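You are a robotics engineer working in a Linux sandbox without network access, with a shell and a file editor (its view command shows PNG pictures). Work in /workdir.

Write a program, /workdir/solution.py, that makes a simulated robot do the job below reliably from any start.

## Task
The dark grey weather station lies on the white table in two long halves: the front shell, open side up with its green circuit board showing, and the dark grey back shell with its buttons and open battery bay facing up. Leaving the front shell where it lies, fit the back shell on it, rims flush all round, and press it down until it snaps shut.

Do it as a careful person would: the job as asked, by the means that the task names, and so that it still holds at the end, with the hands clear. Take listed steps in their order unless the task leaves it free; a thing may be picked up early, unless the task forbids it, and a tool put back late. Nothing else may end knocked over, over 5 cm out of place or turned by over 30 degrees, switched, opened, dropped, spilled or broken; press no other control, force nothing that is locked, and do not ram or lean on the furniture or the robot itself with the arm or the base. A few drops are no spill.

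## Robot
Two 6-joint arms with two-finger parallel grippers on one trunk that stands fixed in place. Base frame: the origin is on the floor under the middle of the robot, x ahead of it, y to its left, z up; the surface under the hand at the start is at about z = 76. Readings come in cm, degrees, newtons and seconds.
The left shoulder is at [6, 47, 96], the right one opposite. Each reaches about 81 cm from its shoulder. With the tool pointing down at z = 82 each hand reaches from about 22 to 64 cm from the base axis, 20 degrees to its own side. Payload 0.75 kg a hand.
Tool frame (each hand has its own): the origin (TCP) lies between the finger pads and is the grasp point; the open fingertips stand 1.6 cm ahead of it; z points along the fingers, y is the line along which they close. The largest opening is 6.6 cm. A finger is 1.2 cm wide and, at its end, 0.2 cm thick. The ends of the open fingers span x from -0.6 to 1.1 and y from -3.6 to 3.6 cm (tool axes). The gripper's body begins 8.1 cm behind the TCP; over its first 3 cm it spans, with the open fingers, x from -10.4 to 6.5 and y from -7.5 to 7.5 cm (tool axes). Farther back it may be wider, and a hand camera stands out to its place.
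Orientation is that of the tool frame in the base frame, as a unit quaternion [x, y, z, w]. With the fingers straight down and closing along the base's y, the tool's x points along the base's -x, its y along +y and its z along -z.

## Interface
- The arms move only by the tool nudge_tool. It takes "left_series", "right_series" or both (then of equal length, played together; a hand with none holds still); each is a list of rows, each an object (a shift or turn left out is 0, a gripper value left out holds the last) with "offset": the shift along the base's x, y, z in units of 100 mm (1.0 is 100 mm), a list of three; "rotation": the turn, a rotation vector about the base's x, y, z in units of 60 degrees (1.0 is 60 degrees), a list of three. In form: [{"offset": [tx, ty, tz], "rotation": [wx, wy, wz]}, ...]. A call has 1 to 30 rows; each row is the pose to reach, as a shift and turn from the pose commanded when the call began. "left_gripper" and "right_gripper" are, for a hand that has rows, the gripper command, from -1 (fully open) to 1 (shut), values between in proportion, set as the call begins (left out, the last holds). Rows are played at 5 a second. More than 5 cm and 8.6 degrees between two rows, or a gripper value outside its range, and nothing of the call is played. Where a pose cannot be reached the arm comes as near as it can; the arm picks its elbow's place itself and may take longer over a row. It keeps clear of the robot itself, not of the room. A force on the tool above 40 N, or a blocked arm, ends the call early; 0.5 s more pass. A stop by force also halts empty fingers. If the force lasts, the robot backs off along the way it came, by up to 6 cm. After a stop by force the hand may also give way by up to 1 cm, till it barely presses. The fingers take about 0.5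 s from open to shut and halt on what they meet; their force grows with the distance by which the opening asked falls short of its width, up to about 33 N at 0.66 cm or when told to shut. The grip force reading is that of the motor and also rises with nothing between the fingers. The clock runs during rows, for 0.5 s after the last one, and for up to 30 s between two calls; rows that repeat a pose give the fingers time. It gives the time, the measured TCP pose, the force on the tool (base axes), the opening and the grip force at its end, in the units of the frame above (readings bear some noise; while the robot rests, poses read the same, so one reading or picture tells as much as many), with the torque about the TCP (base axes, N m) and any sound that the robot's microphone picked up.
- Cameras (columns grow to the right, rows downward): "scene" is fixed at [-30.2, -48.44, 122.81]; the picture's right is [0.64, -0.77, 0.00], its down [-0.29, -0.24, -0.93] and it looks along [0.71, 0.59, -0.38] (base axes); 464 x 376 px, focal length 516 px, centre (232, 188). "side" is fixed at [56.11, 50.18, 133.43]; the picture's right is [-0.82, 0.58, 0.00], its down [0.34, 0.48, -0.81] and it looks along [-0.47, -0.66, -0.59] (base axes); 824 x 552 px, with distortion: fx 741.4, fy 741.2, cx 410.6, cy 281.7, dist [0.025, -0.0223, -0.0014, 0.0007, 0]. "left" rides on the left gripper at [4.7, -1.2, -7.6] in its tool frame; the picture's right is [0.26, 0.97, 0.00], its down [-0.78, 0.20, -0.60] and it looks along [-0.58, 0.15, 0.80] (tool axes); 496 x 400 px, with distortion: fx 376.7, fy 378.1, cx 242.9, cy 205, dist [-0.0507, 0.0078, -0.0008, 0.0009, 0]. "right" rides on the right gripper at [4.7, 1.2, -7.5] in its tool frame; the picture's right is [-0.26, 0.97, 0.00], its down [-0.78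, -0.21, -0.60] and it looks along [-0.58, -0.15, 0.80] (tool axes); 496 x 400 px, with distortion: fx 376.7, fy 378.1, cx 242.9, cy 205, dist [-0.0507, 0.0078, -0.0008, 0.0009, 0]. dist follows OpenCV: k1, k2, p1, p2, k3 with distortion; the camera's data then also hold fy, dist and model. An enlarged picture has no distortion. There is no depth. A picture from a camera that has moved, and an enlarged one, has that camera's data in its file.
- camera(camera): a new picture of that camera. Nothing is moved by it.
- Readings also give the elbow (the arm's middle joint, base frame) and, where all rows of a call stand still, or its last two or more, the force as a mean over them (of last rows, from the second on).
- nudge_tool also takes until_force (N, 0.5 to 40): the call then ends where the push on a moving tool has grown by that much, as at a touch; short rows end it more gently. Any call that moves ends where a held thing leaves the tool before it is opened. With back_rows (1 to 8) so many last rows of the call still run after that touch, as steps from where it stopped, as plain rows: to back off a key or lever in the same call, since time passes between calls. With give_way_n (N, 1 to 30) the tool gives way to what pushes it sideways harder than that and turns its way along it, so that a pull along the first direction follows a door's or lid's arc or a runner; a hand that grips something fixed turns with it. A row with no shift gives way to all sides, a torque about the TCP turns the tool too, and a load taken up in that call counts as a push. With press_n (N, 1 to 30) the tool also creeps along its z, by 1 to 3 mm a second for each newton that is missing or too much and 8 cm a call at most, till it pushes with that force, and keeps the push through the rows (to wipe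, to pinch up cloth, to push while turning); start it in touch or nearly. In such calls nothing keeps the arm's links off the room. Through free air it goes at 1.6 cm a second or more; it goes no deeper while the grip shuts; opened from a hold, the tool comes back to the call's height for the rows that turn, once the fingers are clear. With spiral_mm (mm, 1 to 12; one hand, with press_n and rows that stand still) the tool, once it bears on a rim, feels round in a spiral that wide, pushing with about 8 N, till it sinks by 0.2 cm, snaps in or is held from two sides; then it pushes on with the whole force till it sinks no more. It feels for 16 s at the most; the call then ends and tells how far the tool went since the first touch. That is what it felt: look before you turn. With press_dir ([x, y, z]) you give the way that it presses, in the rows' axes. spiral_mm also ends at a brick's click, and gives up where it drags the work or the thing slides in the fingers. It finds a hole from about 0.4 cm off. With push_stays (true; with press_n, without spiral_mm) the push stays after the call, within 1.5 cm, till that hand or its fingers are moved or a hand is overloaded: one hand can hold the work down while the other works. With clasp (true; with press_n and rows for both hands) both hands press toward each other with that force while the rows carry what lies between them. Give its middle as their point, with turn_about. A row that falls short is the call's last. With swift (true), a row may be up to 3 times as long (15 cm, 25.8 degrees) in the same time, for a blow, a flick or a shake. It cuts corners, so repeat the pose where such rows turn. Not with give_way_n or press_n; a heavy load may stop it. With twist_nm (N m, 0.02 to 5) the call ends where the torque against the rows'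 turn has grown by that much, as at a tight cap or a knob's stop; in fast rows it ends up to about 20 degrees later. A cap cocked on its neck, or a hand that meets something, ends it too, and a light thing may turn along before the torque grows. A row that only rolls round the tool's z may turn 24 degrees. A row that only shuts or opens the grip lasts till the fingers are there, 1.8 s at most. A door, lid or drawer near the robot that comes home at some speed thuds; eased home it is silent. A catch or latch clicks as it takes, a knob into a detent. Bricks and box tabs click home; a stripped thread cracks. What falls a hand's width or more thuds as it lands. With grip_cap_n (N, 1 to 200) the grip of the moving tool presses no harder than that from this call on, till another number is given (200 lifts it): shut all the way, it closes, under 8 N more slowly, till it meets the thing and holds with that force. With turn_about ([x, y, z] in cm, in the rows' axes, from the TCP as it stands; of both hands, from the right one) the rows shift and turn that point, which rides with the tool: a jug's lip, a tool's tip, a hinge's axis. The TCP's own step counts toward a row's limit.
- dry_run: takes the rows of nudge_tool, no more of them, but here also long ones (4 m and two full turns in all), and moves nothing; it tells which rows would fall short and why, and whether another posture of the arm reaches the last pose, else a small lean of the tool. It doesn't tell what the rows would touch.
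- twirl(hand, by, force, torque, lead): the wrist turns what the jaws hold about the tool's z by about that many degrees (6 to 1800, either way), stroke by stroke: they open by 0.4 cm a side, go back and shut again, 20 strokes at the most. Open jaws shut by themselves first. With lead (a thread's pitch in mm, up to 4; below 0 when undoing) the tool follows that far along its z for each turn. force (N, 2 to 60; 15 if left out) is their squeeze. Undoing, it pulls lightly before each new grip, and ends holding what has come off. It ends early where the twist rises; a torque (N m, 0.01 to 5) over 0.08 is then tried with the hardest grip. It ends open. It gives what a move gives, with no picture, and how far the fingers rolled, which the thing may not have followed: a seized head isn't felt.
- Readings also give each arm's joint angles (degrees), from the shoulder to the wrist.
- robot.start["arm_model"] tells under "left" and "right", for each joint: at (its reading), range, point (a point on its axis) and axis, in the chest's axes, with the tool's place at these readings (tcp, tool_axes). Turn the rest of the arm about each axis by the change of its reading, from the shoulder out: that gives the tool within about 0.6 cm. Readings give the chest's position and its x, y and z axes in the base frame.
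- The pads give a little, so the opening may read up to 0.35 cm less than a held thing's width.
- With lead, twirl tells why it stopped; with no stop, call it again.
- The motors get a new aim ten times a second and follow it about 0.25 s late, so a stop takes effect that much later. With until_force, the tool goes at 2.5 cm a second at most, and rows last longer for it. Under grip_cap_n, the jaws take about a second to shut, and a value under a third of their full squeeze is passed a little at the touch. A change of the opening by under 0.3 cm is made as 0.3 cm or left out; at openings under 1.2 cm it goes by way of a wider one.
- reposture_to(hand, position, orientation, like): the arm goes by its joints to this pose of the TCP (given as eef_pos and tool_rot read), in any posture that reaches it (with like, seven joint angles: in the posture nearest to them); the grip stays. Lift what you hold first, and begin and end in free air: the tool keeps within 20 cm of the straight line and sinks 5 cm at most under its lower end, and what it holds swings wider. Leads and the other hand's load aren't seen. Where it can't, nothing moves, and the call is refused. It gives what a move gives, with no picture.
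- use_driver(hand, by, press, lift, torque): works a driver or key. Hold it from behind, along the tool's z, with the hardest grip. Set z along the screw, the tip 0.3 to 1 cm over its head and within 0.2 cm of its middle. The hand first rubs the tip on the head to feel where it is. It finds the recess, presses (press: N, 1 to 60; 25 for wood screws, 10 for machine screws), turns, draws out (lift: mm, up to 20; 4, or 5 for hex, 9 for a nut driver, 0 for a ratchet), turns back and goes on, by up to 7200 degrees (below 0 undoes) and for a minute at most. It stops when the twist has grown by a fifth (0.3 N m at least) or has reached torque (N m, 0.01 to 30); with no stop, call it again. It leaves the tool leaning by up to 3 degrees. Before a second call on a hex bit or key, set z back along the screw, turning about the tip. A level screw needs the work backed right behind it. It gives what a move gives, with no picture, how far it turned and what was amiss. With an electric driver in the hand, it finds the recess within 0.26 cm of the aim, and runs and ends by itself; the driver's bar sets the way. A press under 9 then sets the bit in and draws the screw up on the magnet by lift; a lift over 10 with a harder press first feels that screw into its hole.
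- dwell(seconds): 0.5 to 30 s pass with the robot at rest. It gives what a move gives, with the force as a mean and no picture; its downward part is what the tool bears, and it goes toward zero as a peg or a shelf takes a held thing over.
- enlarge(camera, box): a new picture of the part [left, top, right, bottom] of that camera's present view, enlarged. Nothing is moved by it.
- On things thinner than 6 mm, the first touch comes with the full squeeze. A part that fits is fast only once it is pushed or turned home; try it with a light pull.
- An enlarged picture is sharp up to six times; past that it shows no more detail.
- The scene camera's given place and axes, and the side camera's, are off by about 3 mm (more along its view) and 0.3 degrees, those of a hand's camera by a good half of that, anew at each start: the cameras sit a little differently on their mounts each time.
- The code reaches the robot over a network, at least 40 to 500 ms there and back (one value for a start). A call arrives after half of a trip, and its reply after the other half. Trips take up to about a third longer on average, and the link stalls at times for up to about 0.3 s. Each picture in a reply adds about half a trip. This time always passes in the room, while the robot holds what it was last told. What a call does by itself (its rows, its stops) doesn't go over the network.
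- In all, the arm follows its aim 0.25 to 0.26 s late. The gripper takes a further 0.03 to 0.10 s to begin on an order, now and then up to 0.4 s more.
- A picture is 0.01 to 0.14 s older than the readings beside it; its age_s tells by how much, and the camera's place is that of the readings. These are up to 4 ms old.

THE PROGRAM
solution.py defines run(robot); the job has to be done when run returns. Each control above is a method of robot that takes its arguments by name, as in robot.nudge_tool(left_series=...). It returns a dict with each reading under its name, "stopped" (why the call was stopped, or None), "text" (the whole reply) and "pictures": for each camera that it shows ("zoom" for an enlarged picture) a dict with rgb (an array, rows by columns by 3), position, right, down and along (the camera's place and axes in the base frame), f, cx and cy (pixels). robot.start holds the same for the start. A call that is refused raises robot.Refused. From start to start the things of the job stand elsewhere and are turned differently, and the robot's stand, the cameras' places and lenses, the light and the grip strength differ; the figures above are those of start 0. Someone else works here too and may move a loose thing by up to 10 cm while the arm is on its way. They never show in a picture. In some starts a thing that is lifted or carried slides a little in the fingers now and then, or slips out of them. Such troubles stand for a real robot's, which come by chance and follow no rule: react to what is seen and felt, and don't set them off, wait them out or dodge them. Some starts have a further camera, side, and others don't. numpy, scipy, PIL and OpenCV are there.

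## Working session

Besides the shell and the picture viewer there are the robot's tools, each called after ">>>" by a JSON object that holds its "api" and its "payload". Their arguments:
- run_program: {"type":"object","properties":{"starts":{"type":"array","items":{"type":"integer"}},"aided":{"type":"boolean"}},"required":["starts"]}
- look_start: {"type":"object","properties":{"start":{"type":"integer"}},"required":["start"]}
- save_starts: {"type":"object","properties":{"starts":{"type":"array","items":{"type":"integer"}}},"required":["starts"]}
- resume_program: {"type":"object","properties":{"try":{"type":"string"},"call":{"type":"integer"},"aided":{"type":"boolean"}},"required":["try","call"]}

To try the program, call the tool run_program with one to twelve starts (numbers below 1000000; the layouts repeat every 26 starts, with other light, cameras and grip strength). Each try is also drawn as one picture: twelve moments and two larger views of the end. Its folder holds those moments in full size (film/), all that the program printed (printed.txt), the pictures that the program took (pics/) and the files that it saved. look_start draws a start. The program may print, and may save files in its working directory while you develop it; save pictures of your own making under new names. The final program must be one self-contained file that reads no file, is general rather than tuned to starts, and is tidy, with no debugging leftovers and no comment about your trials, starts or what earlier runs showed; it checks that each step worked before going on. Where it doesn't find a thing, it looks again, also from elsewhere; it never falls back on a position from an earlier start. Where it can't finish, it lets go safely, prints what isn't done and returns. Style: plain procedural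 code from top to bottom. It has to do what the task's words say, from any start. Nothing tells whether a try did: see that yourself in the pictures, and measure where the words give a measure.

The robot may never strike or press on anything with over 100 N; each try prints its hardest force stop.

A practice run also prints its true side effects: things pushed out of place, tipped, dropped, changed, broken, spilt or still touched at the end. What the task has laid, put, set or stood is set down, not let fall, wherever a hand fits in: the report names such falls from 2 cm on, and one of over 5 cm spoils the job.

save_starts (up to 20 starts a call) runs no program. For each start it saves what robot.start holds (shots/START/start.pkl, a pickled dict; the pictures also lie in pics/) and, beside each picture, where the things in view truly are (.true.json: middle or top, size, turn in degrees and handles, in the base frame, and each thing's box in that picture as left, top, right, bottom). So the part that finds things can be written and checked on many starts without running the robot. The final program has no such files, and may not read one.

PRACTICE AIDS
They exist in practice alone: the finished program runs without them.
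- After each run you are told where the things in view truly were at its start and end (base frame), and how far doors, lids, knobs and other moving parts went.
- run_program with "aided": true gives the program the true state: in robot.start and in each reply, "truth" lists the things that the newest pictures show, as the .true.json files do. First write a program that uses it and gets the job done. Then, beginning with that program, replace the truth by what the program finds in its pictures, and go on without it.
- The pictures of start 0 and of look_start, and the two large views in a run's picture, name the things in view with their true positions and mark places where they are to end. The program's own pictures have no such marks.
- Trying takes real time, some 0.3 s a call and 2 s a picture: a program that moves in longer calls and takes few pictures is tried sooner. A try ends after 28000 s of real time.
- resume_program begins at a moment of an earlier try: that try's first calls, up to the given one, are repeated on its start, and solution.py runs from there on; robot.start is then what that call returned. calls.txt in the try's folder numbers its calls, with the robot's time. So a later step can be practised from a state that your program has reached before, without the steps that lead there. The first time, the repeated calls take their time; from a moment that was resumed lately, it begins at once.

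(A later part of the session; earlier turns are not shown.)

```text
truly, at the start (base frame, cm): grey station front shell middle [35.6, -12.8, 76.7], turned -90.0 degrees; grey station back shell middle [35.0, 20.0, 77.0], turned -90.0 degrees; grey station hour button middle [34.4, 15.5, 77.8], slid to -0.0 (shut 0.0, open 0.1); grey station unit button middle [35.6, 15.5, 77.8], slid to -0.0 (shut 0.0, open 0.1); grey station second battery slot spring middle [34.3, 24.4, 77.0], slid to -0.0 (shut 0.0, open 0.2); grey station alarm button middle [33.2, 15.5, 77.8], slid to -0.0 (shut 0.0, open 0.1); grey station channel button middle [36.8, 15.5, 77.7], slid to -0.0 (shut 0.0, open 0.1); grey station first battery slot spring middle [35.8, 29.3, 77.0], slid to -0.0 (shut 0.0, open 0.2); grey station talk button middle [35.7, -24.7, 76.8], slid to -0.0 (shut 0.0, open 0.1); cross-head screwdriver middle [53.0, 19.5, 76.9], turned -70.0 degrees; plastic pry tool middle [48.8, 5.9, 76.3], turned -94.0 degrees; circuit brush middle [48.8, -30.3, 76.9], turned 86.0 degrees; sensor channel switch middle [62.4, 32.4, 78.9], slid to 0.0 (shut 0.0, open 1.6); tester button middle [50.4, 48.4, 78.4], slid to -0.0 (shut 0.0, open 0.1); sensor send button middle [65.2, 29.1, 78.7], slid to -0.0 (shut 0.0, open 0.1); outdoor sensor middle [63.5, 33.5, 77.3], turned -82.0 degrees
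truly, at the end (base frame, cm): grey station front shell middle [35.7, -12.4, 76.7], turned -89.0 degrees; grey station back shell middle [35.7, -12.4, 78.2], turned -89.0 degrees; grey station unit button middle [36.4, -16.8, 78.9], slid to -0.0 (shut 0.0, open 0.1); grey station second battery slot spring middle [34.9, -7.9, 78.1], slid to -0.0 (shut 0.0, open 0.2); grey station channel button middle [37.6, -16.8, 78.9], slid to -0.0 (shut 0.0, open 0.1); grey station hour button middle [35.2, -16.9, 78.9], slid to -0.0 (shut 0.0, open 0.1); grey station alarm button middle [34.0, -16.9, 78.9], slid to -0.0 (shut 0.0, open 0.1); grey station first battery slot spring middle [36.4, -3.0, 78.1], slid to -0.0 (shut 0.0, open 0.2); grey station talk button middle [35.9, -24.2, 76.7], slid to -0.0 (shut 0.0, open 0.1); cross-head screwdriver middle [53.0, 19.5, 76.9], turned -70.0 degrees; circuit brush middle [48.8, -30.3, 76.9], turned 86.0 degrees; plastic pry tool middle [48.8, 5.9, 76.3], turned -94.0 degrees; tester button middle [50.4, 48.4, 78.4], slid to -0.0 (shut 0.0, open 0.1); sensor cover middle [63.0, 37.1, 78.6], turned -82.0 degrees; battery tester middle [52.0, 51.5, 77.1], turned -96.0 degrees; outdoor sensor middle [63.5, 33.5, 77.3], turned -82.0 degrees
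truly, parts that move: grey station hour button slides from 0 (shut) to 1 (open) mm: -0 at the start, -0 to -0 on the way, -0 at the end; grey station unit button slides from 0 (shut) to 1 (open) mm: -0 at the start, -0 to -0 on the way, -0 at the end; grey station second battery slot spring slides from 0 (shut) to 2 (open) mm: -0 at the start, -0 to -0 on the way, -0 at the end; grey station alarm button slides from 0 (shut) to 1 (open) mm: -0 at the start, -0 to -0 on the way, -0 at the end; grey station channel button slides from 0 (shut) to 1 (open) mm: -0 at the start, -0 to -0 on the way, -0 at the end; grey station first battery slot spring slides from 0 (shut) to 2 (open) mm: -0 at the start, -0 to -0 on the way, -0 at the end; grey station talk button slides from 0 (shut) to 1 (open) mm: -0 at the start, -0 to -0 on the way, -0 at the end; sensor channel switch slides from 0 (shut) to 16 (open) mm: 0 at the start, 0 to 0 on the way, 0 at the end
The back shell has snapped shut on the front shell.

start 2610: the program ran to its end; ended at 127 s after 49 calls; force stops 0; side effects: none; picture: runs/038_start2610/film.png
truly, at the start (base frame, cm): grey station front shell middle [35.8, -16.9, 76.7], turned -94.0 degrees; grey station alarm button middle [33.2, 10.5, 77.8], slid to -0.0 (shut 0.0, open 0.1); grey station hour button middle [34.4, 10.5, 77.8], slid to -0.0 (shut 0.0, open 0.1); grey station unit button middle [35.6, 10.5, 77.8], slid to -0.0 (shut 0.0, open 0.1); grey station channel button middle [36.8, 10.5, 77.7], slid to -0.0 (shut 0.0, open 0.1); grey station back shell middle [35.0, 15.0, 77.0], turned -90.0 degrees; grey station second battery slot spring middle [34.3, 19.4, 77.0], slid to -0.0 (shut 0.0, open 0.2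); grey station first battery slot spring middle [35.8, 24.3, 77.0], slid to -0.0 (shut 0.0, open 0.2); grey station talk button middle [34.9, -28.7, 76.8], slid to -0.0 (shut 0.0, open 0.1); plastic pry tool middle [48.8, 0.9, 76.3], turned -94.0 degrees; cross-head screwdriver middle [53.0, 14.5, 76.9], turned -70.0 degrees; circuit brush middle [48.8, -35.3, 76.9], turned 86.0 degrees; stand cord middle [56.6, -40.8, 76.5]; sensor channel switch middle [62.4, 27.4, 78.9], slid to 0.0 (shut 0.0, open 1.6); sensor send button middle [65.2, 24.1, 78.7], slid to -0.0 (shut 0.0, open 0.1); weather station stand middle [67.8, 7.4, 78.9], turned -134.0 degrees
truly, at the end (base frame, cm): grey station front shell middle [35.9, -16.9, 76.7], turned -94.0 degrees; grey station back shell middle [35.9, -16.9, 78.2], turned -94.0 degrees; grey station unit button middle [36.2, -21.4, 78.9], slid to -0.0 (shut 0.0, open 0.1); grey station channel button middle [37.4, -21.5, 78.9], slid to -0.0 (shut 0.0, open 0.1); grey station hour button middle [35.0, -21.3, 78.9], slid to -0.0 (shut 0.0, open 0.1); grey station alarm button middle [33.8, -21.2, 78.9], slid to -0.0 (shut 0.0, open 0.1); grey station second battery slot spring middle [35.5, -12.4, 78.1], slid to -0.0 (shut 0.0, open 0.2); grey station first battery slot spring middle [37.4, -7.6, 78.1], slid to -0.0 (shut 0.0, open 0.2); grey station talk button middle [35.1, -28.7, 76.7], slid to -0.0 (shut 0.0, open 0.1); circuit brush middle [48.8, -35.3, 76.9], turned 86.0 degrees; plastic pry tool middle [48.8, 0.9, 76.3], turned -94.0 degrees; tester button middle [50.4, 43.4, 78.4], slid to -0.0 (shut 0.0, open 0.1); cross-head screwdriver middle [53.0, 14.5, 76.9], turned -70.0 degrees; battery tester middle [52.0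, 46.5, 77.1], turned -96.0 degrees; battery tester slot spring middle [52.6, 52.0, 77.9], slid to -0.0 (shut 0.0, open 0.2); sensor cover middle [63.0, 32.1, 78.6], turned -82.0 degrees
truly, parts that move: grey station alarm button slides from 0 (shut) to 1 (open) mm: -0 at the start, -0 to -0 on the way, -0 at the end; grey station hour button slides from 0 (shut) to 1 (open) mm: -0 at the start, -0 to -0 on the way, -0 at the end; grey station unit button slides from 0 (shut) to 1 (open) mm: -0 at the start, -0 to -0 on the way, -0 at the end; grey station channel button slides from 0 (shut) to 1 (open) mm: -0 at the start, -0 to -0 on the way, -0 at the end; grey station second battery slot spring slides from 0 (shut) to 2 (open) mm: -0 at the start, -0 to -0 on the way, -0 at the end; grey station first battery slot spring slides from 0 (shut) to 2 (open) mm: -0 at the start, -0 to -0 on the way, -0 at the end; grey station talk button slides from 0 (shut) to 1 (open) mm: -0 at the start, -0 to -0 on the way, -0 at the end; sensor channel switch slides from 0 (shut) to 16 (open) mm: 0 at the start, 0 to 0 on the way, 0 at the end
The back shell has snapped shut on the front shell.

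start 2611: the program ran to its end; ended at 114 s after 44 calls; force stops 0; side effects: none; picture: runs/038_start2611/film.png
truly, at the start (base frame, cm): grey station front shell middle [41.1, -19.0, 76.7], turned -100.0 degrees; grey station alarm button middle [38.2, 5.5, 77.8], slid to -0.0 (shut 0.0, open 0.1); grey station hour button middle [39.4, 5.5, 77.8], slid to -0.0 (shut 0.0, open 0.1); grey station unit button middle [40.6, 5.5, 77.8], slid to -0.0 (shut 0.0, open 0.1); grey station channel button middle [41.8, 5.5, 77.7], slid to -0.0 (shut 0.0, open 0.1); grey station back shell middle [40.0, 10.0, 77.0], turned -90.0 degrees; grey station second battery slot spring middle [39.3, 14.4, 77.0], slid to -0.0 (shut 0.0, open 0.2); circuit brush middle [53.8, -40.2, 76.9], turned 86.0 degrees; grey station first battery slot spring middle [40.8, 19.4, 77.0], slid to -0.0 (shut 0.0, open 0.2); plastic pry tool middle [53.8, -4.1, 76.3], turned -94.0 degrees; cross-head screwdriver middle [58.0, 9.5, 76.9], turned -70.0 degrees; stand cord middle [61.6, -45.7, 76.5]; screw tray middle [72.0, -43.5, 76.8], turned -95.0 degrees; grey station battery cover middle [77.6, -30.9, 76.2], turned -154.0 degrees; charger second slot spring middle [66.8, -54.7, 78.3], slid to -0.0 (shut 0.0, open 0.2); sensor channel switch middle [67.4, 22.4, 78.9], slid to 0.0 (shut 0.0, open 1.6)
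truly, at the end (base frame, cm): grey station front shell middle [41.2, -18.8, 76.7], turned -100.0 degrees; grey station back shell middle [41.2, -18.8, 78.2], turned -100.0 degrees; grey station unit button middle [41.0, -23.4, 78.9], slid to -0.0 (shut 0.0, open 0.1); grey station channel button middle [42.1, -23.6, 78.9], slid to -0.0 (shut 0.0, open 0.1); grey station hour button middle [39.8, -23.2, 78.9], slid to -0.0 (shut 0.0, open 0.1); grey station second battery slot spring middle [41.3, -14.3, 78.1], slid to -0.0 (shut 0.0, open 0.2); grey station alarm button middle [38.6, -22.9, 78.9], slid to -0.0 (shut 0.0, open 0.1); plastic pry tool middle [53.8, -4.1, 76.3], turned -94.0 degrees; circuit brush middle [53.8, -40.2, 76.9], turned 86.0 degrees; cross-head screwdriver middle [58.0, 9.5, 76.9], turned -70.0 degrees; stand cord middle [61.6, -45.7, 76.5]; weather station stand middle [72.8, 2.5, 78.9], turned -134.0 degrees; grey station battery cover middle [77.6, -30.9, 76.2], turned -154.0 degrees; screw tray middle [72.0, -43.5, 76.8], turned -95.0 degrees; charger second slot spring middle [66.8, -54.7, 78.3], slid to -0.0 (shut 0.0, open 0.2)
truly, parts that move: grey station alarm button slides from 0 (shut) to 1 (open) mm: -0 at the start, -0 to -0 on the way, -0 at the end; grey station hour button slides from 0 (shut) to 1 (open) mm: -0 at the start, -0 to -0 on the way, -0 at the end; grey station unit button slides from 0 (shut) to 1 (open) mm: -0 at the start, -0 to -0 on the way, -0 at the end; grey station channel button slides from 0 (shut) to 1 (open) mm: -0 at the start, -0 to -0 on the way, -0 at the end; grey station second battery slot spring slides from 0 (shut) to 2 (open) mm: -0 at the start, -0 to -0 on the way, -0 at the end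; grey station first battery slot spring slides from 0 (shut) to 2 (open) mm: -0 at the start, -0 to -0 on the way, -0 at the end; charger second slot spring slides from 0 (shut) to 2 (open) mm: -0 at the start, -0 to -0 on the way, -0 at the end; sensor channel switch slides from 0 (shut) to 16 (open) mm: 0 at the start, 0 to 0 on the way, 0 at the end
The back shell has snapped shut on the front shell.
```

View /workdir/runs/038_start2600/film.png

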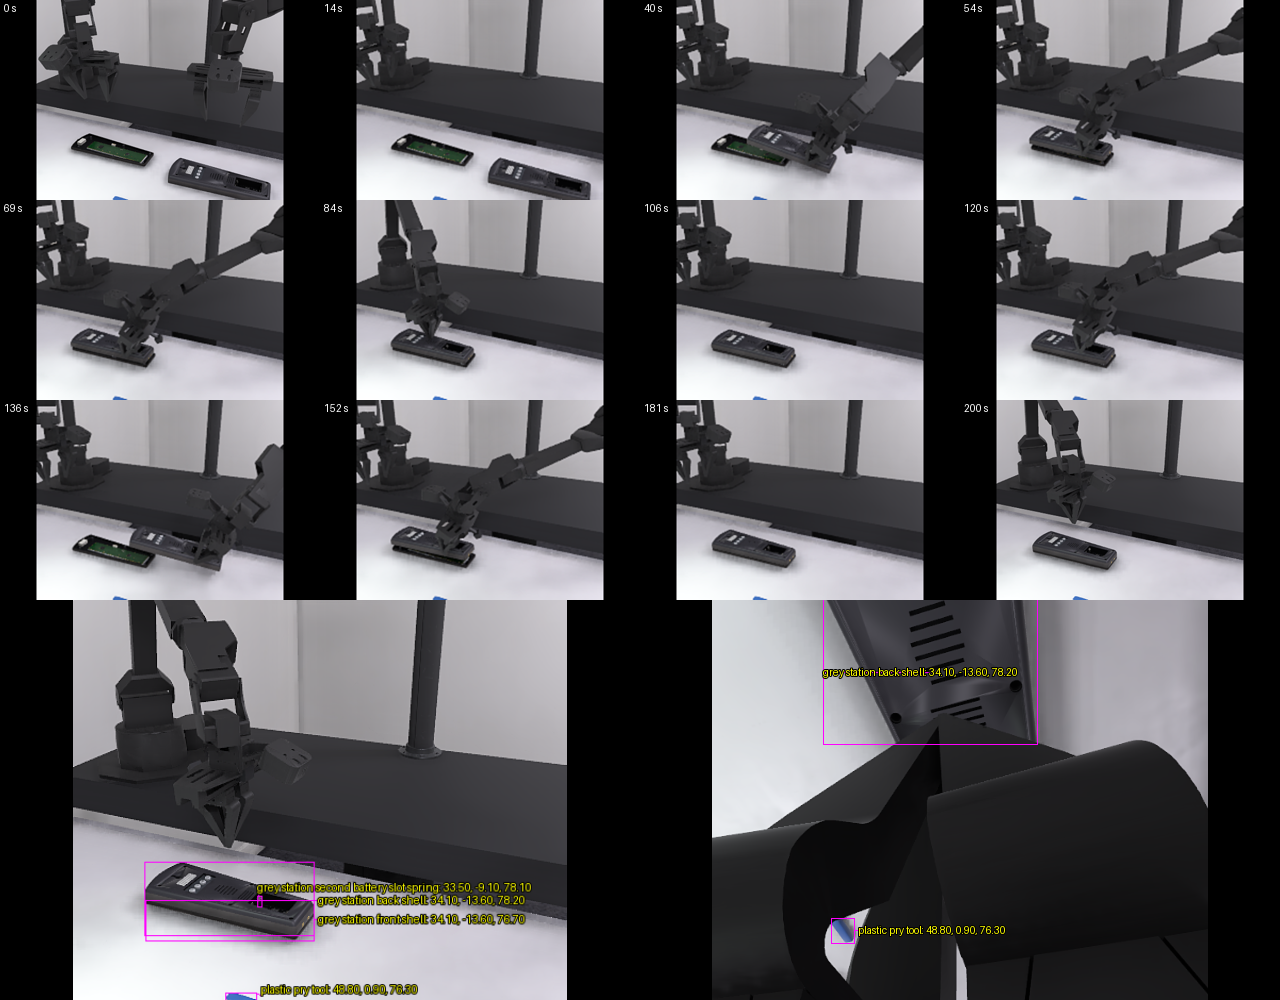

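```bash
cd /workdir/runs/038_start2600; cut -c1-170 calls.txt | sed -n '22,52p'; ls pics | grep png | tr '\n' ' '
```

```text
22 50.0 s nudge_tool
23 50.1 s camera
24 54.0 s nudge_tool
25 54.1 s camera
26 58.1 s nudge_tool
27 58.2 s camera
28 62.1 s nudge_tool
29 62.2 s camera
30 66.1 s nudge_tool
31 66.2 s camera
32 69.2 s nudge_tool
33 71.0 s nudge_tool
34 73.4 s nudge_tool
35 79.4 s nudge_tool
36 79.5 s camera
37 82.7 s nudge_tool
38 84.5 s nudge_tool
39 88.1 s nudge_tool
40 91.7 s nudge_tool
41 95.3 s nudge_tool
42 98.9 s nudge_tool
43 102.0 s nudge_tool
44 103.7 s nudge_tool
45 106.3 s nudge_tool
46 109.7 s nudge_tool
47 109.8 s camera
48 114.0 s nudge_tool
49 114.1 s camera
50 118.7 s nudge_tool
51 118.8 s camera
52 120.5 s nudge_tool
000_left.png 000_right.png 000_scene.png 000_side.png 001_side.png 004_right.png 005_side.png 008_left.png 010_left.png 013_left.png 015_left.png 021_right.png 024_right.png 027_right.png 029_right.png 032_right.png 034_right.png 037_right.png 039_right.png 046_right.png 061_left.png 064_left.png 066_left.png 069_left.png 071_left.png 073_left.png 075_left.png 082_right.png 085_right.png 087_right.png 090_right.png 092_right.png 095_right.png 097_right.png 099_right.png 106_right.png 
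```

```bash
cd /workdir/runs/038_start2600/pics; python - <<'EOF'
import cv2,numpy as np
ims=[]
for n in ('037','039','046','106'):
    im=cv2.imread(n+'_right.png'); im=(255*(im/255.)**.6).astype(np.uint8)[0:300,140:380]
    im=cv2.resize(im,None,fx=1.5,fy=1.5,interpolation=cv2.INTER_CUBIC); cv2.putText(im,n,(5,15),0,.5,(0,0,255)); ims.append(im)
cv2.imwrite('/workdir/v1.png',np.hstack(ims))
EOF
```

```text
(no output)
```

View /workdir/v1.png

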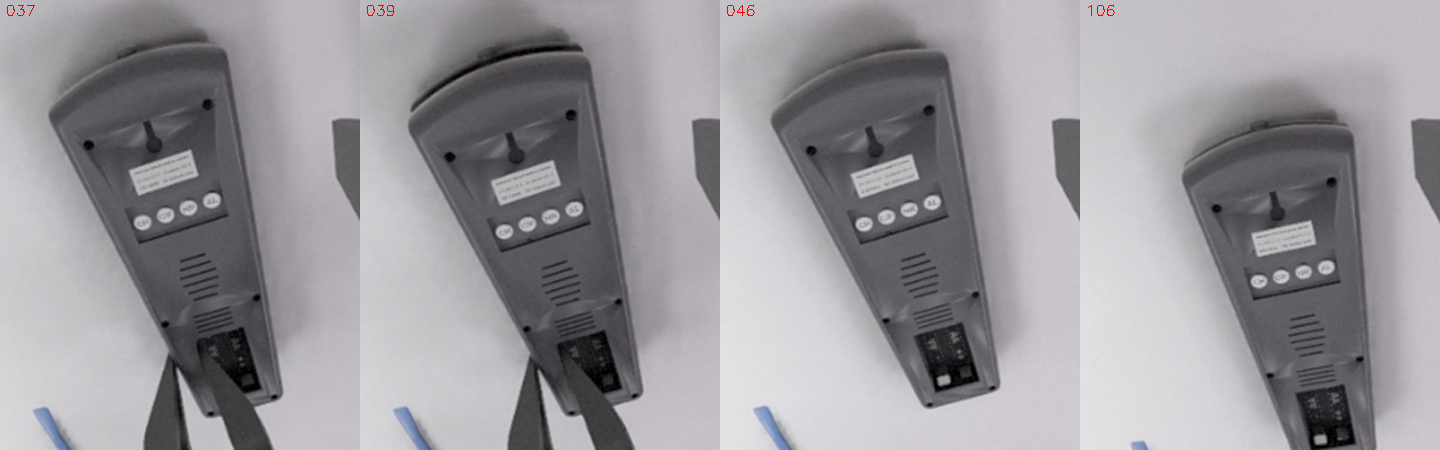

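>>> {"api": "run_program", "payload": {"starts": [13012,52013,78014,104015,130016,260017,390018,520019,650020,780021,910022,936023]}}

```text
start 13012: the program ran to its end; ended at 88 s after 38 calls; force stops 0; side effects: none; picture: runs/039_start13012/film.png
truly, at the start (base frame, cm): grey station front shell middle [34.8, -13.2, 76.7], turned -89.0 degrees; grey station back shell middle [35.0, 20.0, 77.0], turned -90.0 degrees; grey station channel button middle [36.8, 15.5, 77.7], slid to -0.0 (shut 0.0, open 0.1); grey station unit button middle [35.6, 15.5, 77.8], slid to -0.0 (shut 0.0, open 0.1); grey station second battery slot spring middle [34.3, 24.4, 77.0], slid to -0.0 (shut 0.0, open 0.2); grey station hour button middle [34.4, 15.5, 77.8], slid to -0.0 (shut 0.0, open 0.1); grey station alarm button middle [33.2, 15.5, 77.8], slid to -0.0 (shut 0.0, open 0.1); cross-head screwdriver middle [53.0, 19.5, 76.9], turned -70.0 degrees; circuit brush middle [48.8, -30.3, 76.9], turned 86.0 degrees; plastic pry tool middle [48.8, 5.9, 76.3], turned -94.0 degrees; sensor channel switch middle [62.4, 32.4, 78.9], slid to 0.0 (shut 0.0, open 1.6); sensor send button middle [65.2, 29.1, 78.7], slid to -0.0 (shut 0.0, open 0.1); outdoor sensor middle [63.5, 33.5, 77.3], turned -82.0 degrees; sensor cover middle [63.0, 37.1, 78.6], turned -82.0 degrees; stand cord middle [56.6, -35.8, 76.5]; weather station stand middle [67.8, 12.4, 78.9], turned -134.0 degrees
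truly, at the end (base frame, cm): grey station front shell middle [34.9, -13.1, 76.7], turned -89.0 degrees; grey station back shell middle [34.9, -13.1, 78.2], turned -89.0 degrees; grey station channel button middle [36.8, -17.5, 78.9], slid to -0.0 (shut 0.0, open 0.1); grey station unit button middle [35.6, -17.6, 78.9], slid to -0.0 (shut 0.0, open 0.1); grey station hour button middle [34.4, -17.6, 78.9], slid to -0.0 (shut 0.0, open 0.1); grey station second battery slot spring middle [34.0, -8.6, 78.1], slid to -0.0 (shut 0.0, open 0.2); grey station alarm button middle [33.2, -17.6, 78.9], slid to -0.0 (shut 0.0, open 0.1); grey station first battery slot spring middle [35.5, -3.7, 78.1], slid to -0.0 (shut 0.0, open 0.2); cross-head screwdriver middle [53.0, 19.5, 76.9], turned -70.0 degrees; circuit brush middle [48.8, -30.3, 76.9], turned 86.0 degrees; plastic pry tool middle [48.8, 5.9, 76.3], turned -94.0 degrees; sensor cover middle [63.0, 37.1, 78.6], turned -82.0 degrees; battery tester middle [52.0, 51.5, 77.1], turned -96.0 degrees; outdoor sensor middle [63.5, 33.5, 77.3], turned -82.0 degrees; stand cord middle [56.6, -35.8, 76.5]; screw tray middle [67.0, -33.5, 76.8], turned -95.0 degrees
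truly, parts that move: grey station channel button slides from 0 (shut) to 1 (open) mm: -0 at the start, -0 to -0 on the way, -0 at the end; grey station unit button slides from 0 (shut) to 1 (open) mm: -0 at the start, -0 to -0 on the way, -0 at the end; grey station second battery slot spring slides from 0 (shut) to 2 (open) mm: -0 at the start, -0 to -0 on the way, -0 at the end; grey station hour button slides from 0 (shut) to 1 (open) mm: -0 at the start, -0 to -0 on the way, -0 at the end; grey station alarm button slides from 0 (shut) to 1 (open) mm: -0 at the start, -0 to -0 on the way, -0 at the end; sensor channel switch slides from 0 (shut) to 16 (open) mm: 0 at the start, 0 to 0 on the way, 0 at the end; sensor send button slides from 0 (shut) to 1 (open) mm: -0 at the start, -0 to -0 on the way, -0 at the end; grey station talk button slides from 0 (shut) to 1 (open) mm: -0 at the start, -0 to -0 on the way, -0 at the end
The back shell has snapped shut on the front shell.

start 52013: the program ran to its end; ended at 90 s after 39 calls; force stops 0; side effects: none; picture: runs/039_start52013/film.png
truly, at the start (base frame, cm): grey station front shell middle [36.6, -13.1, 76.7], turned -86.0 degrees; grey station alarm button middle [33.2, 10.5, 77.8], slid to -0.0 (shut 0.0, open 0.1); grey station hour button middle [34.4, 10.5, 77.8], slid to -0.0 (shut 0.0, open 0.1); grey station unit button middle [35.6, 10.5, 77.8], slid to -0.0 (shut 0.0, open 0.1); grey station channel button middle [36.8, 10.5, 77.7], slid to -0.0 (shut 0.0, open 0.1); grey station back shell middle [35.0, 15.0, 77.0], turned -90.0 degrees; grey station second battery slot spring middle [34.3, 19.4, 77.0], slid to -0.0 (shut 0.0, open 0.2); grey station talk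 button middle [37.4, -24.9, 76.8], slid to -0.0 (shut 0.0, open 0.1); grey station first battery slot spring middle [35.8, 24.4, 77.0], slid to -0.0 (shut 0.0, open 0.2); cross-head screwdriver middle [53.0, 14.5, 76.9], turned -70.0 degrees; plastic pry tool middle [48.8, 0.9, 76.3], turned -94.0 degrees; circuit brush middle [48.8, -35.2, 76.9], turned 86.0 degrees; sensor channel switch middle [62.4, 27.4, 78.9], slid to 0.0 (shut 0.0, open 1.6); sensor send button middle [65.2, 24.1, 78.7], slid to -0.0 (shut 0.0, open 0.1); tester button middle [50.4, 43.5, 78.4], slid to -0.0 (shut 0.0, open 0.1); outdoor sensor middle [63.5, 28.5, 77.3], turned -82.0 degrees
truly, at the end (base frame, cm): grey station front shell middle [36.7, -12.9, 76.7], turned -86.0 degrees; grey station back shell middle [36.7, -12.9, 78.2], turned -86.0 degrees; grey station hour button middle [36.5, -17.4, 78.9], slid to -0.0 (shut 0.0, open 0.1); grey station unit button middle [37.7, -17.3, 78.9], slid to -0.0 (shut 0.0, open 0.1); grey station alarm button middle [35.3, -17.5, 78.9], slid to -0.0 (shut 0.0, open 0.1); grey station channel button middle [38.9, -17.3, 78.9], slid to -0.0 (shut 0.0, open 0.1); grey station first battery slot spring middle [36.8, -3.5, 78.1], slid to -0.0 (shut 0.0, open 0.2); grey station talk button middle [37.6, -24.7, 76.7], slid to -0.0 (shut 0.0, open 0.1); plastic pry tool middle [48.8, 0.9, 76.3], turned -94.0 degrees; tester button middle [50.4, 43.5, 78.4], slid to -0.0 (shut 0.0, open 0.1); cross-head screwdriver middle [53.0, 14.5, 76.9], turned -70.0 degrees; circuit brush middle [48.8, -35.2, 76.9], turned 86.0 degrees; battery tester middle [52.0, 46.5, 77.1], turned -96.0 degrees; sensor cover middle [63.0, 32.1, 78.6], turned -82.0 degrees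; outdoor sensor middle [63.5, 28.5, 77.3], turned -82.0 degrees; battery tester slot spring middle [52.6, 52.0, 77.9], slid to -0.0 (shut 0.0, open 0.2)
truly, parts that move: grey station alarm button slides from 0 (shut) to 1 (open) mm: -0 at the start, -0 to -0 on the way, -0 at the end; grey station hour button slides from 0 (shut) to 1 (open) mm: -0 at the start, -0 to -0 on the way, -0 at the end; grey station unit button slides from 0 (shut) to 1 (open) mm: -0 at the start, -0 to -0 on the way, -0 at the end; grey station channel button slides from 0 (shut) to 1 (open) mm: -0 at the start, -0 to -0 on the way, -0 at the end; grey station second battery slot spring slides from 0 (shut) to 2 (open) mm: -0 at the start, -0 to -0 on the way, -0 at the end; grey station talk button slides from 0 (shut) to 1 (open) mm: -0 at the start, -0 to -0 on the way, -0 at the end; grey station first battery slot spring slides from 0 (shut) to 2 (open) mm: -0 at the start, -0 to -0 on the way, -0 at the end; sensor channel switch slides from 0 (shut) to 16 (open) mm: 0 at the start, 0 to 0 on the way, 0 at the end
The back shell has snapped shut on the front shell.

start 78014: the program ran to its end; ended at 171 s after 79 calls; force stops 0; side effects: none; picture: runs/039_start78014/film.png
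truly, at the start (base frame, cm): grey station front shell middle [43.0, -10.9, 76.7], turned -91.0 degrees; grey station alarm button middle [43.2, 20.5, 77.8], slid to -0.0 (shut 0.0, open 0.1); grey station hour button middle [44.4, 20.5, 77.8], slid to -0.0 (shut 0.0, open 0.1); grey station unit button middle [45.6, 20.5, 77.8], slid to -0.0 (shut 0.0, open 0.1); grey station channel button middle [46.8, 20.5, 77.7], slid to -0.0 (shut 0.0, open 0.1); grey station back shell middle [45.0, 25.0, 77.0], turned -90.0 degrees; grey station second battery slot spring middle [44.3, 29.4, 77.0], slid to -0.0 (shut 0.0, open 0.2); grey station first battery slot spring middle [45.8, 34.4, 77.0], slid to -0.0 (shut 0.0, open 0.2); plastic pry tool middle [58.8, 10.9, 76.3], turned -94.0 degrees; cross-head screwdriver middle [63.0, 24.5, 76.9], turned -70.0 degrees; circuit brush middle [58.8, -25.2, 76.9], turned 86.0 degrees; sensor channel switch middle [72.4, 37.4, 78.9], slid to 0.0 (shut 0.0, open 1.6)
truly, at the end (base frame, cm): grey station front shell middle [44.6, -9.4, 76.7], turned -90.0 degrees; grey station back shell middle [44.6, -9.4, 78.2], turned -90.0 degrees; grey station hour button middle [43.9, -13.9, 78.9], slid to -0.0 (shut 0.0, open 0.1); grey station unit button middle [45.1, -13.9, 78.9], slid to -0.0 (shut 0.0, open 0.1); grey station second battery slot spring middle [43.8, -4.9, 78.1], slid to -0.0 (shut 0.0, open 0.2); grey station alarm button middle [42.7, -13.9, 78.9], slid to -0.0 (shut 0.0, open 0.1); grey station channel button middle [46.3, -13.9, 78.9], slid to -0.0 (shut 0.0, open 0.1); grey station first battery slot spring middle [45.4, 0.0, 78.1], slid to -0.0 (shut 0.0, open 0.2); circuit brush middle [58.8, -25.2, 76.9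], turned 86.0 degrees; plastic pry tool middle [58.8, 10.9, 76.3], turned -94.0 degrees; cross-head screwdriver middle [63.0, 24.5, 76.9], turned -70.0 degrees; stand cord middle [66.6, -30.7, 76.5]; screw tray middle [77.0, -28.5, 76.8], turned -95.0 degrees; charger second slot spring middle [71.8, -39.7, 78.3], slid to -0.0 (shut 0.0, open 0.2); charger first slot spring middle [74.5, -39.5, 78.3], slid to -0.0 (shut 0.0, open 0.2)
truly, parts that move: grey station alarm button slides from 0 (shut) to 1 (open) mm: -0 at the start, -0 to -0 on the way, -0 at the end; grey station hour button slides from 0 (shut) to 1 (open) mm: -0 at the start, -0 to -0 on the way, -0 at the end; grey station unit button slides from 0 (shut) to 1 (open) mm: -0 at the start, -0 to -0 on the way, -0 at the end; grey station channel button slides from 0 (shut) to 1 (open) mm: -0 at the start, -0 to -0 on the way, -0 at the end; grey station second battery slot spring slides from 0 (shut) to 2 (open) mm: -0 at the start, -0 to -0 on the way, -0 at the end; grey station first battery slot spring slides from 0 (shut) to 2 (open) mm: -0 at the start, -0 to -0 on the way, -0 at the end; sensor channel switch slides from 0 (shut) to 16 (open) mm: 0 at the start, 0 to 0 on the way, 0 at the end; charger second slot spring slides from 0 (shut) to 2 (open) mm: -0 at the start, -0 to -0 on the way, -0 at the end
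Setback: the shells have not snapped under the press
The back shell has snapped shut on the front shell.

start 104015: the program ran to its end; ended at 85 s after 37 calls; force stops 0; side effects: none; picture: runs/039_start104015/film.png
truly, at the start (base frame, cm): grey station front shell middle [36.9, -14.8, 76.7], turned -80.0 degrees; grey station alarm button middle [33.2, 10.5, 77.8], slid to -0.0 (shut 0.0, open 0.1); grey station hour button middle [34.4, 10.5, 77.8], slid to -0.0 (shut 0.0, open 0.1); grey station unit button middle [35.6, 10.5, 77.8], slid to -0.0 (shut 0.0, open 0.1); grey station channel button middle [36.8, 10.5, 77.7], slid to -0.0 (shut 0.0, open 0.1); grey station back shell middle [35.0, 15.0, 77.0], turned -90.0 degrees; grey station second battery slot spring middle [34.3, 19.4, 77.0], slid to -0.0 (shut 0.0, open 0.2); grey station first battery slot spring middle [35.8, 24.3, 77.0], slid to -0.0 (shut 0.0, open 0.2); grey station talk button middle [39.0, -26.5, 76.8], slid to -0.0 (shut 0.0, open 0.1); cross-head screwdriver middle [53.0, 14.5, 76.9], turned -70.0 degrees; plastic pry tool middle [48.8, 0.9, 76.3], turned -94.0 degrees; circuit brush middle [48.8, -35.3, 76.9], turned 86.0 degrees; sensor channel switch middle [62.4, 27.4, 78.9], slid to 0.0 (shut 0.0, open 1.6); sensor send button middle [65.2, 24.1, 78.7], slid to -0.0 (shut 0.0, open 0.1); outdoor sensor middle [63.5, 28.5, 77.3], turned -82.0 degrees; tester button middle [50.4, 43.4, 78.4], slid to -0.0 (shut 0.0, open 0.1)
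truly, at the end (base frame, cm): grey station front shell middle [37.0, -14.8, 76.7], turned -80.0 degrees; grey station back shell middle [37.0, -14.8, 78.2], turned -80.0 degrees; grey station channel button middle [39.6, -18.9, 78.9], slid to -0.0 (shut 0.0, open 0.1); grey station unit button middle [38.4, -19.1, 78.9], slid to -0.0 (shut 0.0, open 0.1); grey station hour button middle [37.2, -19.3, 78.9], slid to -0.0 (shut 0.0, open 0.1); grey station alarm button middle [36.0, -19.5, 78.9], slid to -0.0 (shut 0.0, open 0.1); grey station second battery slot spring middle [35.5, -10.6, 78.1], slid to -0.0 (shut 0.0, open 0.2); grey station first battery slot spring middle [36.1, -5.5, 78.1], slid to -0.0 (shut 0.0, open 0.2); plastic pry tool middle [48.8, 0.9, 76.3], turned -94.0 degrees; tester button middle [50.4, 43.4, 78.4], slid to -0.0 (shut 0.0, open 0.1); circuit brush middle [48.8, -35.3, 76.9], turned 86.0 degrees; cross-head screwdriver middle [53.0, 14.5, 76.9], turned -70.0 degrees; battery tester middle [52.0, 46.5, 77.1], turned -96.0 degrees; sensor channel switch middle [62.4, 27.4, 78.9], slid to 0.0 (shut 0.0, open 1.6); sensor cover middle [63.0, 32.1, 78.6], turned -82.0 degrees; battery tester slot spring middle [52.6, 52.0, 77.9], slid to -0.0 (shut 0.0, open 0.2)
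truly, parts that move: grey station alarm button slides from 0 (shut) to 1 (open) mm: -0 at the start, -0 to -0 on the way, -0 at the end; grey station hour button slides from 0 (shut) to 1 (open) mm: -0 at the start, -0 to -0 on the way, -0 at the end; grey station unit button slides from 0 (shut) to 1 (open) mm: -0 at the start, -0 to -0 on the way, -0 at the end; grey station channel button slides from 0 (shut) to 1 (open) mm: -0 at the start, -0 to -0 on the way, -0 at the end; grey station second battery slot spring slides from 0 (shut) to 2 (open) mm: -0 at the start, -0 to -0 on the way, -0 at the end; grey station first battery slot spring slides from 0 (shut) to 2 (open) mm: -0 at the start, -0 to -0 on the way, -0 at the end; grey station talk button slides from 0 (shut) to 1 (open) mm: -0 at the start, -0 to -0 on the way, -0 at the end; sensor channel switch slides from 0 (shut) to 16 (open) mm: 0 at the start, 0 to 0 on the way, 0 at the end
The back shell has snapped shut on the front shell.

start 130016: the program ran to its end; ended at 130 s after 57 calls; force stops 0; side effects: none; picture: runs/039_start130016/film.png
truly, at the start (base frame, cm): grey station front shell middle [39.6, -16.4, 76.7], turned -98.0 degrees; grey station alarm button middle [38.2, 10.5, 77.8], slid to -0.0 (shut 0.0, open 0.1); grey station hour button middle [39.4, 10.5, 77.8], slid to -0.0 (shut 0.0, open 0.1); grey station back shell middle [40.0, 15.0, 77.0], turned -90.0 degrees; grey station unit button middle [40.6, 10.5, 77.8], slid to -0.0 (shut 0.0, open 0.1); grey station second battery slot spring middle [39.3, 19.4, 77.0], slid to -0.0 (shut 0.0, open 0.2); grey station channel button middle [41.8, 10.5, 77.7], slid to -0.0 (shut 0.0, open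 0.1); grey station first battery slot spring middle [40.8, 24.3, 77.0], slid to -0.0 (shut 0.0, open 0.2); plastic pry tool middle [53.8, 0.9, 76.3], turned -94.0 degrees; cross-head screwdriver middle [58.0, 14.5, 76.9], turned -70.0 degrees; circuit brush middle [53.8, -35.3, 76.9], turned 86.0 degrees; tester button middle [55.4, 43.4, 78.4], slid to -0.0 (shut 0.0, open 0.1); sensor channel switch middle [67.4, 27.4, 78.9], slid to 0.0 (shut 0.0, open 1.6)
truly, at the end (base frame, cm): grey station front shell middle [39.9, -16.1, 76.7], turned -98.0 degrees; grey station back shell middle [39.9, -16.1, 78.2], turned -98.0 degrees; grey station unit button middle [39.9, -20.7, 78.9], slid to -0.0 (shut 0.0, open 0.1); grey station channel button middle [41.1, -20.8, 78.9], slid to -0.0 (shut 0.0, open 0.1); grey station hour button middle [38.7, -20.5, 78.9], slid to -0.0 (shut 0.0, open 0.1); grey station alarm button middle [37.5, -20.4, 78.9], slid to -0.0 (shut 0.0, open 0.1); grey station second battery slot spring middle [39.7, -11.6, 78.1], slid to -0.0 (shut 0.0, open 0.2); grey station first battery slot spring middle [41.9, -7.0, 78.1], slid to -0.0 (shut 0.0, open 0.2); plastic pry tool middle [53.8, 0.9, 76.3], turned -94.0 degrees; circuit brush middle [53.8, -35.3, 76.9], turned 86.0 degrees; tester button middle [55.4, 43.4, 78.4], slid to -0.0 (shut 0.0, open 0.1); cross-head screwdriver middle [58.0, 14.5, 76.9], turned -70.0 degrees; battery tester middle [57.0, 46.5, 77.1], turned -96.0 degrees; sensor channel switch middle [67.4, 27.4, 78.9], slid to 0.0 (shut 0.0, open 1.6); battery tester slot spring middle [57.6, 52.0, 77.9], slid to -0.0 (shut 0.0, open 0.2); sensor cover middle [68.0, 32.1, 78.6], turned -82.0 degrees
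truly, parts that move: grey station alarm button slides from 0 (shut) to 1 (open) mm: -0 at the start, -0 to -0 on the way, -0 at the end; grey station hour button slides from 0 (shut) to 1 (open) mm: -0 at the start, -0 to -0 on the way, -0 at the end; grey station unit button slides from 0 (shut) to 1 (open) mm: -0 at the start, -0 to -0 on the way, -0 at the end; grey station second battery slot spring slides from 0 (shut) to 2 (open) mm: -0 at the start, -0 to -0 on the way, -0 at the end; grey station channel button slides from 0 (shut) to 1 (open) mm: -0 at the start, -0 to -0 on the way, -0 at the end; grey station first battery slot spring slides from 0 (shut) to 2 (open) mm: -0 at the start, -0 to -0 on the way, -0 at the end; tester button slides from 0 (shut) to 1 (open) mm: -0 at the start, -0 to -0 on the way, -0 at the end; sensor channel switch slides from 0 (shut) to 16 (open) mm: 0 at the start, 0 to 0 on the way, 0 at the end
The back shell has snapped shut on the front shell.

start 260017: the program ran to its end; ended at 103 s after 42 calls; force stops 0; side effects: none; picture: runs/039_start260017/film.png
truly, at the start (base frame, cm): grey station front shell middle [36.7, -14.6, 76.7], turned -94.0 degrees; grey station talk button middle [35.8, -26.4, 76.8], slid to -0.0 (shut 0.0, open 0.1); plastic pry tool middle [48.8, 0.9, 76.3], turned -94.0 degrees; grey station alarm button middle [33.2, 10.5, 77.8], slid to -0.0 (shut 0.0, open 0.1); grey station hour button middle [34.4, 10.5, 77.8], slid to -0.0 (shut 0.0, open 0.1); grey station unit button middle [35.6, 10.5, 77.8], slid to -0.0 (shut 0.0, open 0.1); grey station channel button middle [36.8, 10.5, 77.7], slid to -0.0 (shut 0.0, open 0.1); grey station back shell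 middle [35.0, 15.0, 77.0], turned -90.0 degrees; grey station second battery slot spring middle [34.3, 19.4, 77.0], slid to -0.0 (shut 0.0, open 0.2); grey station first battery slot spring middle [35.8, 24.3, 77.0], slid to -0.0 (shut 0.0, open 0.2); circuit brush middle [48.8, -35.3, 76.9], turned 86.0 degrees; case screw middle [65.8, -13.7, 76.1], turned -19.0 degrees; case screw middle [66.1, -14.1, 76.1], turned 145.0 degrees; cross-head screwdriver middle [53.0, 14.5, 76.9], turned -70.0 degrees; case screw middle [66.4, -14.5, 76.1], turned 160.0 degrees; stand cord middle [56.6, -40.8, 76.5]
truly, at the end (base frame, cm): grey station front shell middle [36.8, -14.5, 76.7], turned -94.0 degrees; grey station back shell middle [36.8, -14.5, 78.2], turned -94.0 degrees; grey station channel button middle [38.2, -19.1, 78.9], slid to -0.0 (shut 0.0, open 0.1); grey station unit button middle [37.0, -19.0, 78.9], slid to -0.0 (shut 0.0, open 0.1); grey station hour button middle [35.8, -18.9, 78.9], slid to -0.0 (shut 0.0, open 0.1); grey station alarm button middle [34.6, -18.8, 78.9], slid to -0.0 (shut 0.0, open 0.1); grey station second battery slot spring middle [36.4, -10.0, 78.1], slid to -0.0 (shut 0.0, open 0.2); grey station first battery slot spring middle [38.3, -5.2, 78.1], slid to -0.0 (shut 0.0, open 0.2); plastic pry tool middle [48.8, 0.9, 76.3], turned -94.0 degrees; circuit brush middle [48.8, -35.3, 76.9], turned 86.0 degrees; cross-head screwdriver middle [53.0, 14.5, 76.9], turned -70.0 degrees; battery tester middle [52.0, 46.5, 77.1], turned -96.0 degrees; case screw middle [65.8, -13.7, 76.1], turned -19.0 degrees; case screw middle [66.1, -14.1, 76.1], turned 145.0 degrees; case screw middle [66.4, -14.5, 76.1], turned 160.0 degrees;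 sensor cover middle [63.0, 32.1, 78.6], turned -82.0 degrees
truly, parts that move: grey station talk button slides from 0 (shut) to 1 (open) mm: -0 at the start, -0 to -0 on the way, -0 at the end; grey station alarm button slides from 0 (shut) to 1 (open) mm: -0 at the start, -0 to -0 on the way, -0 at the end; grey station hour button slides from 0 (shut) to 1 (open) mm: -0 at the start, -0 to -0 on the way, -0 at the end; grey station unit button slides from 0 (shut) to 1 (open) mm: -0 at the start, -0 to -0 on the way, -0 at the end; grey station channel button slides from 0 (shut) to 1 (open) mm: -0 at the start, -0 to -0 on the way, -0 at the end; grey station second battery slot spring slides from 0 (shut) to 2 (open) mm: -0 at the start, -0 to -0 on the way, -0 at the end; grey station first battery slot spring slides from 0 (shut) to 2 (open) mm: -0 at the start, -0 to -0 on the way, -0 at the end; sensor channel switch slides from 0 (shut) to 16 (open) mm: 0 at the start, 0 to 0 on the way, 0 at the end
The back shell has snapped shut on the front shell.

start 390018: the program ran to its end; ended at 122 s after 51 calls; force stops 0; side effects: none; picture: runs/039_start390018/film.png
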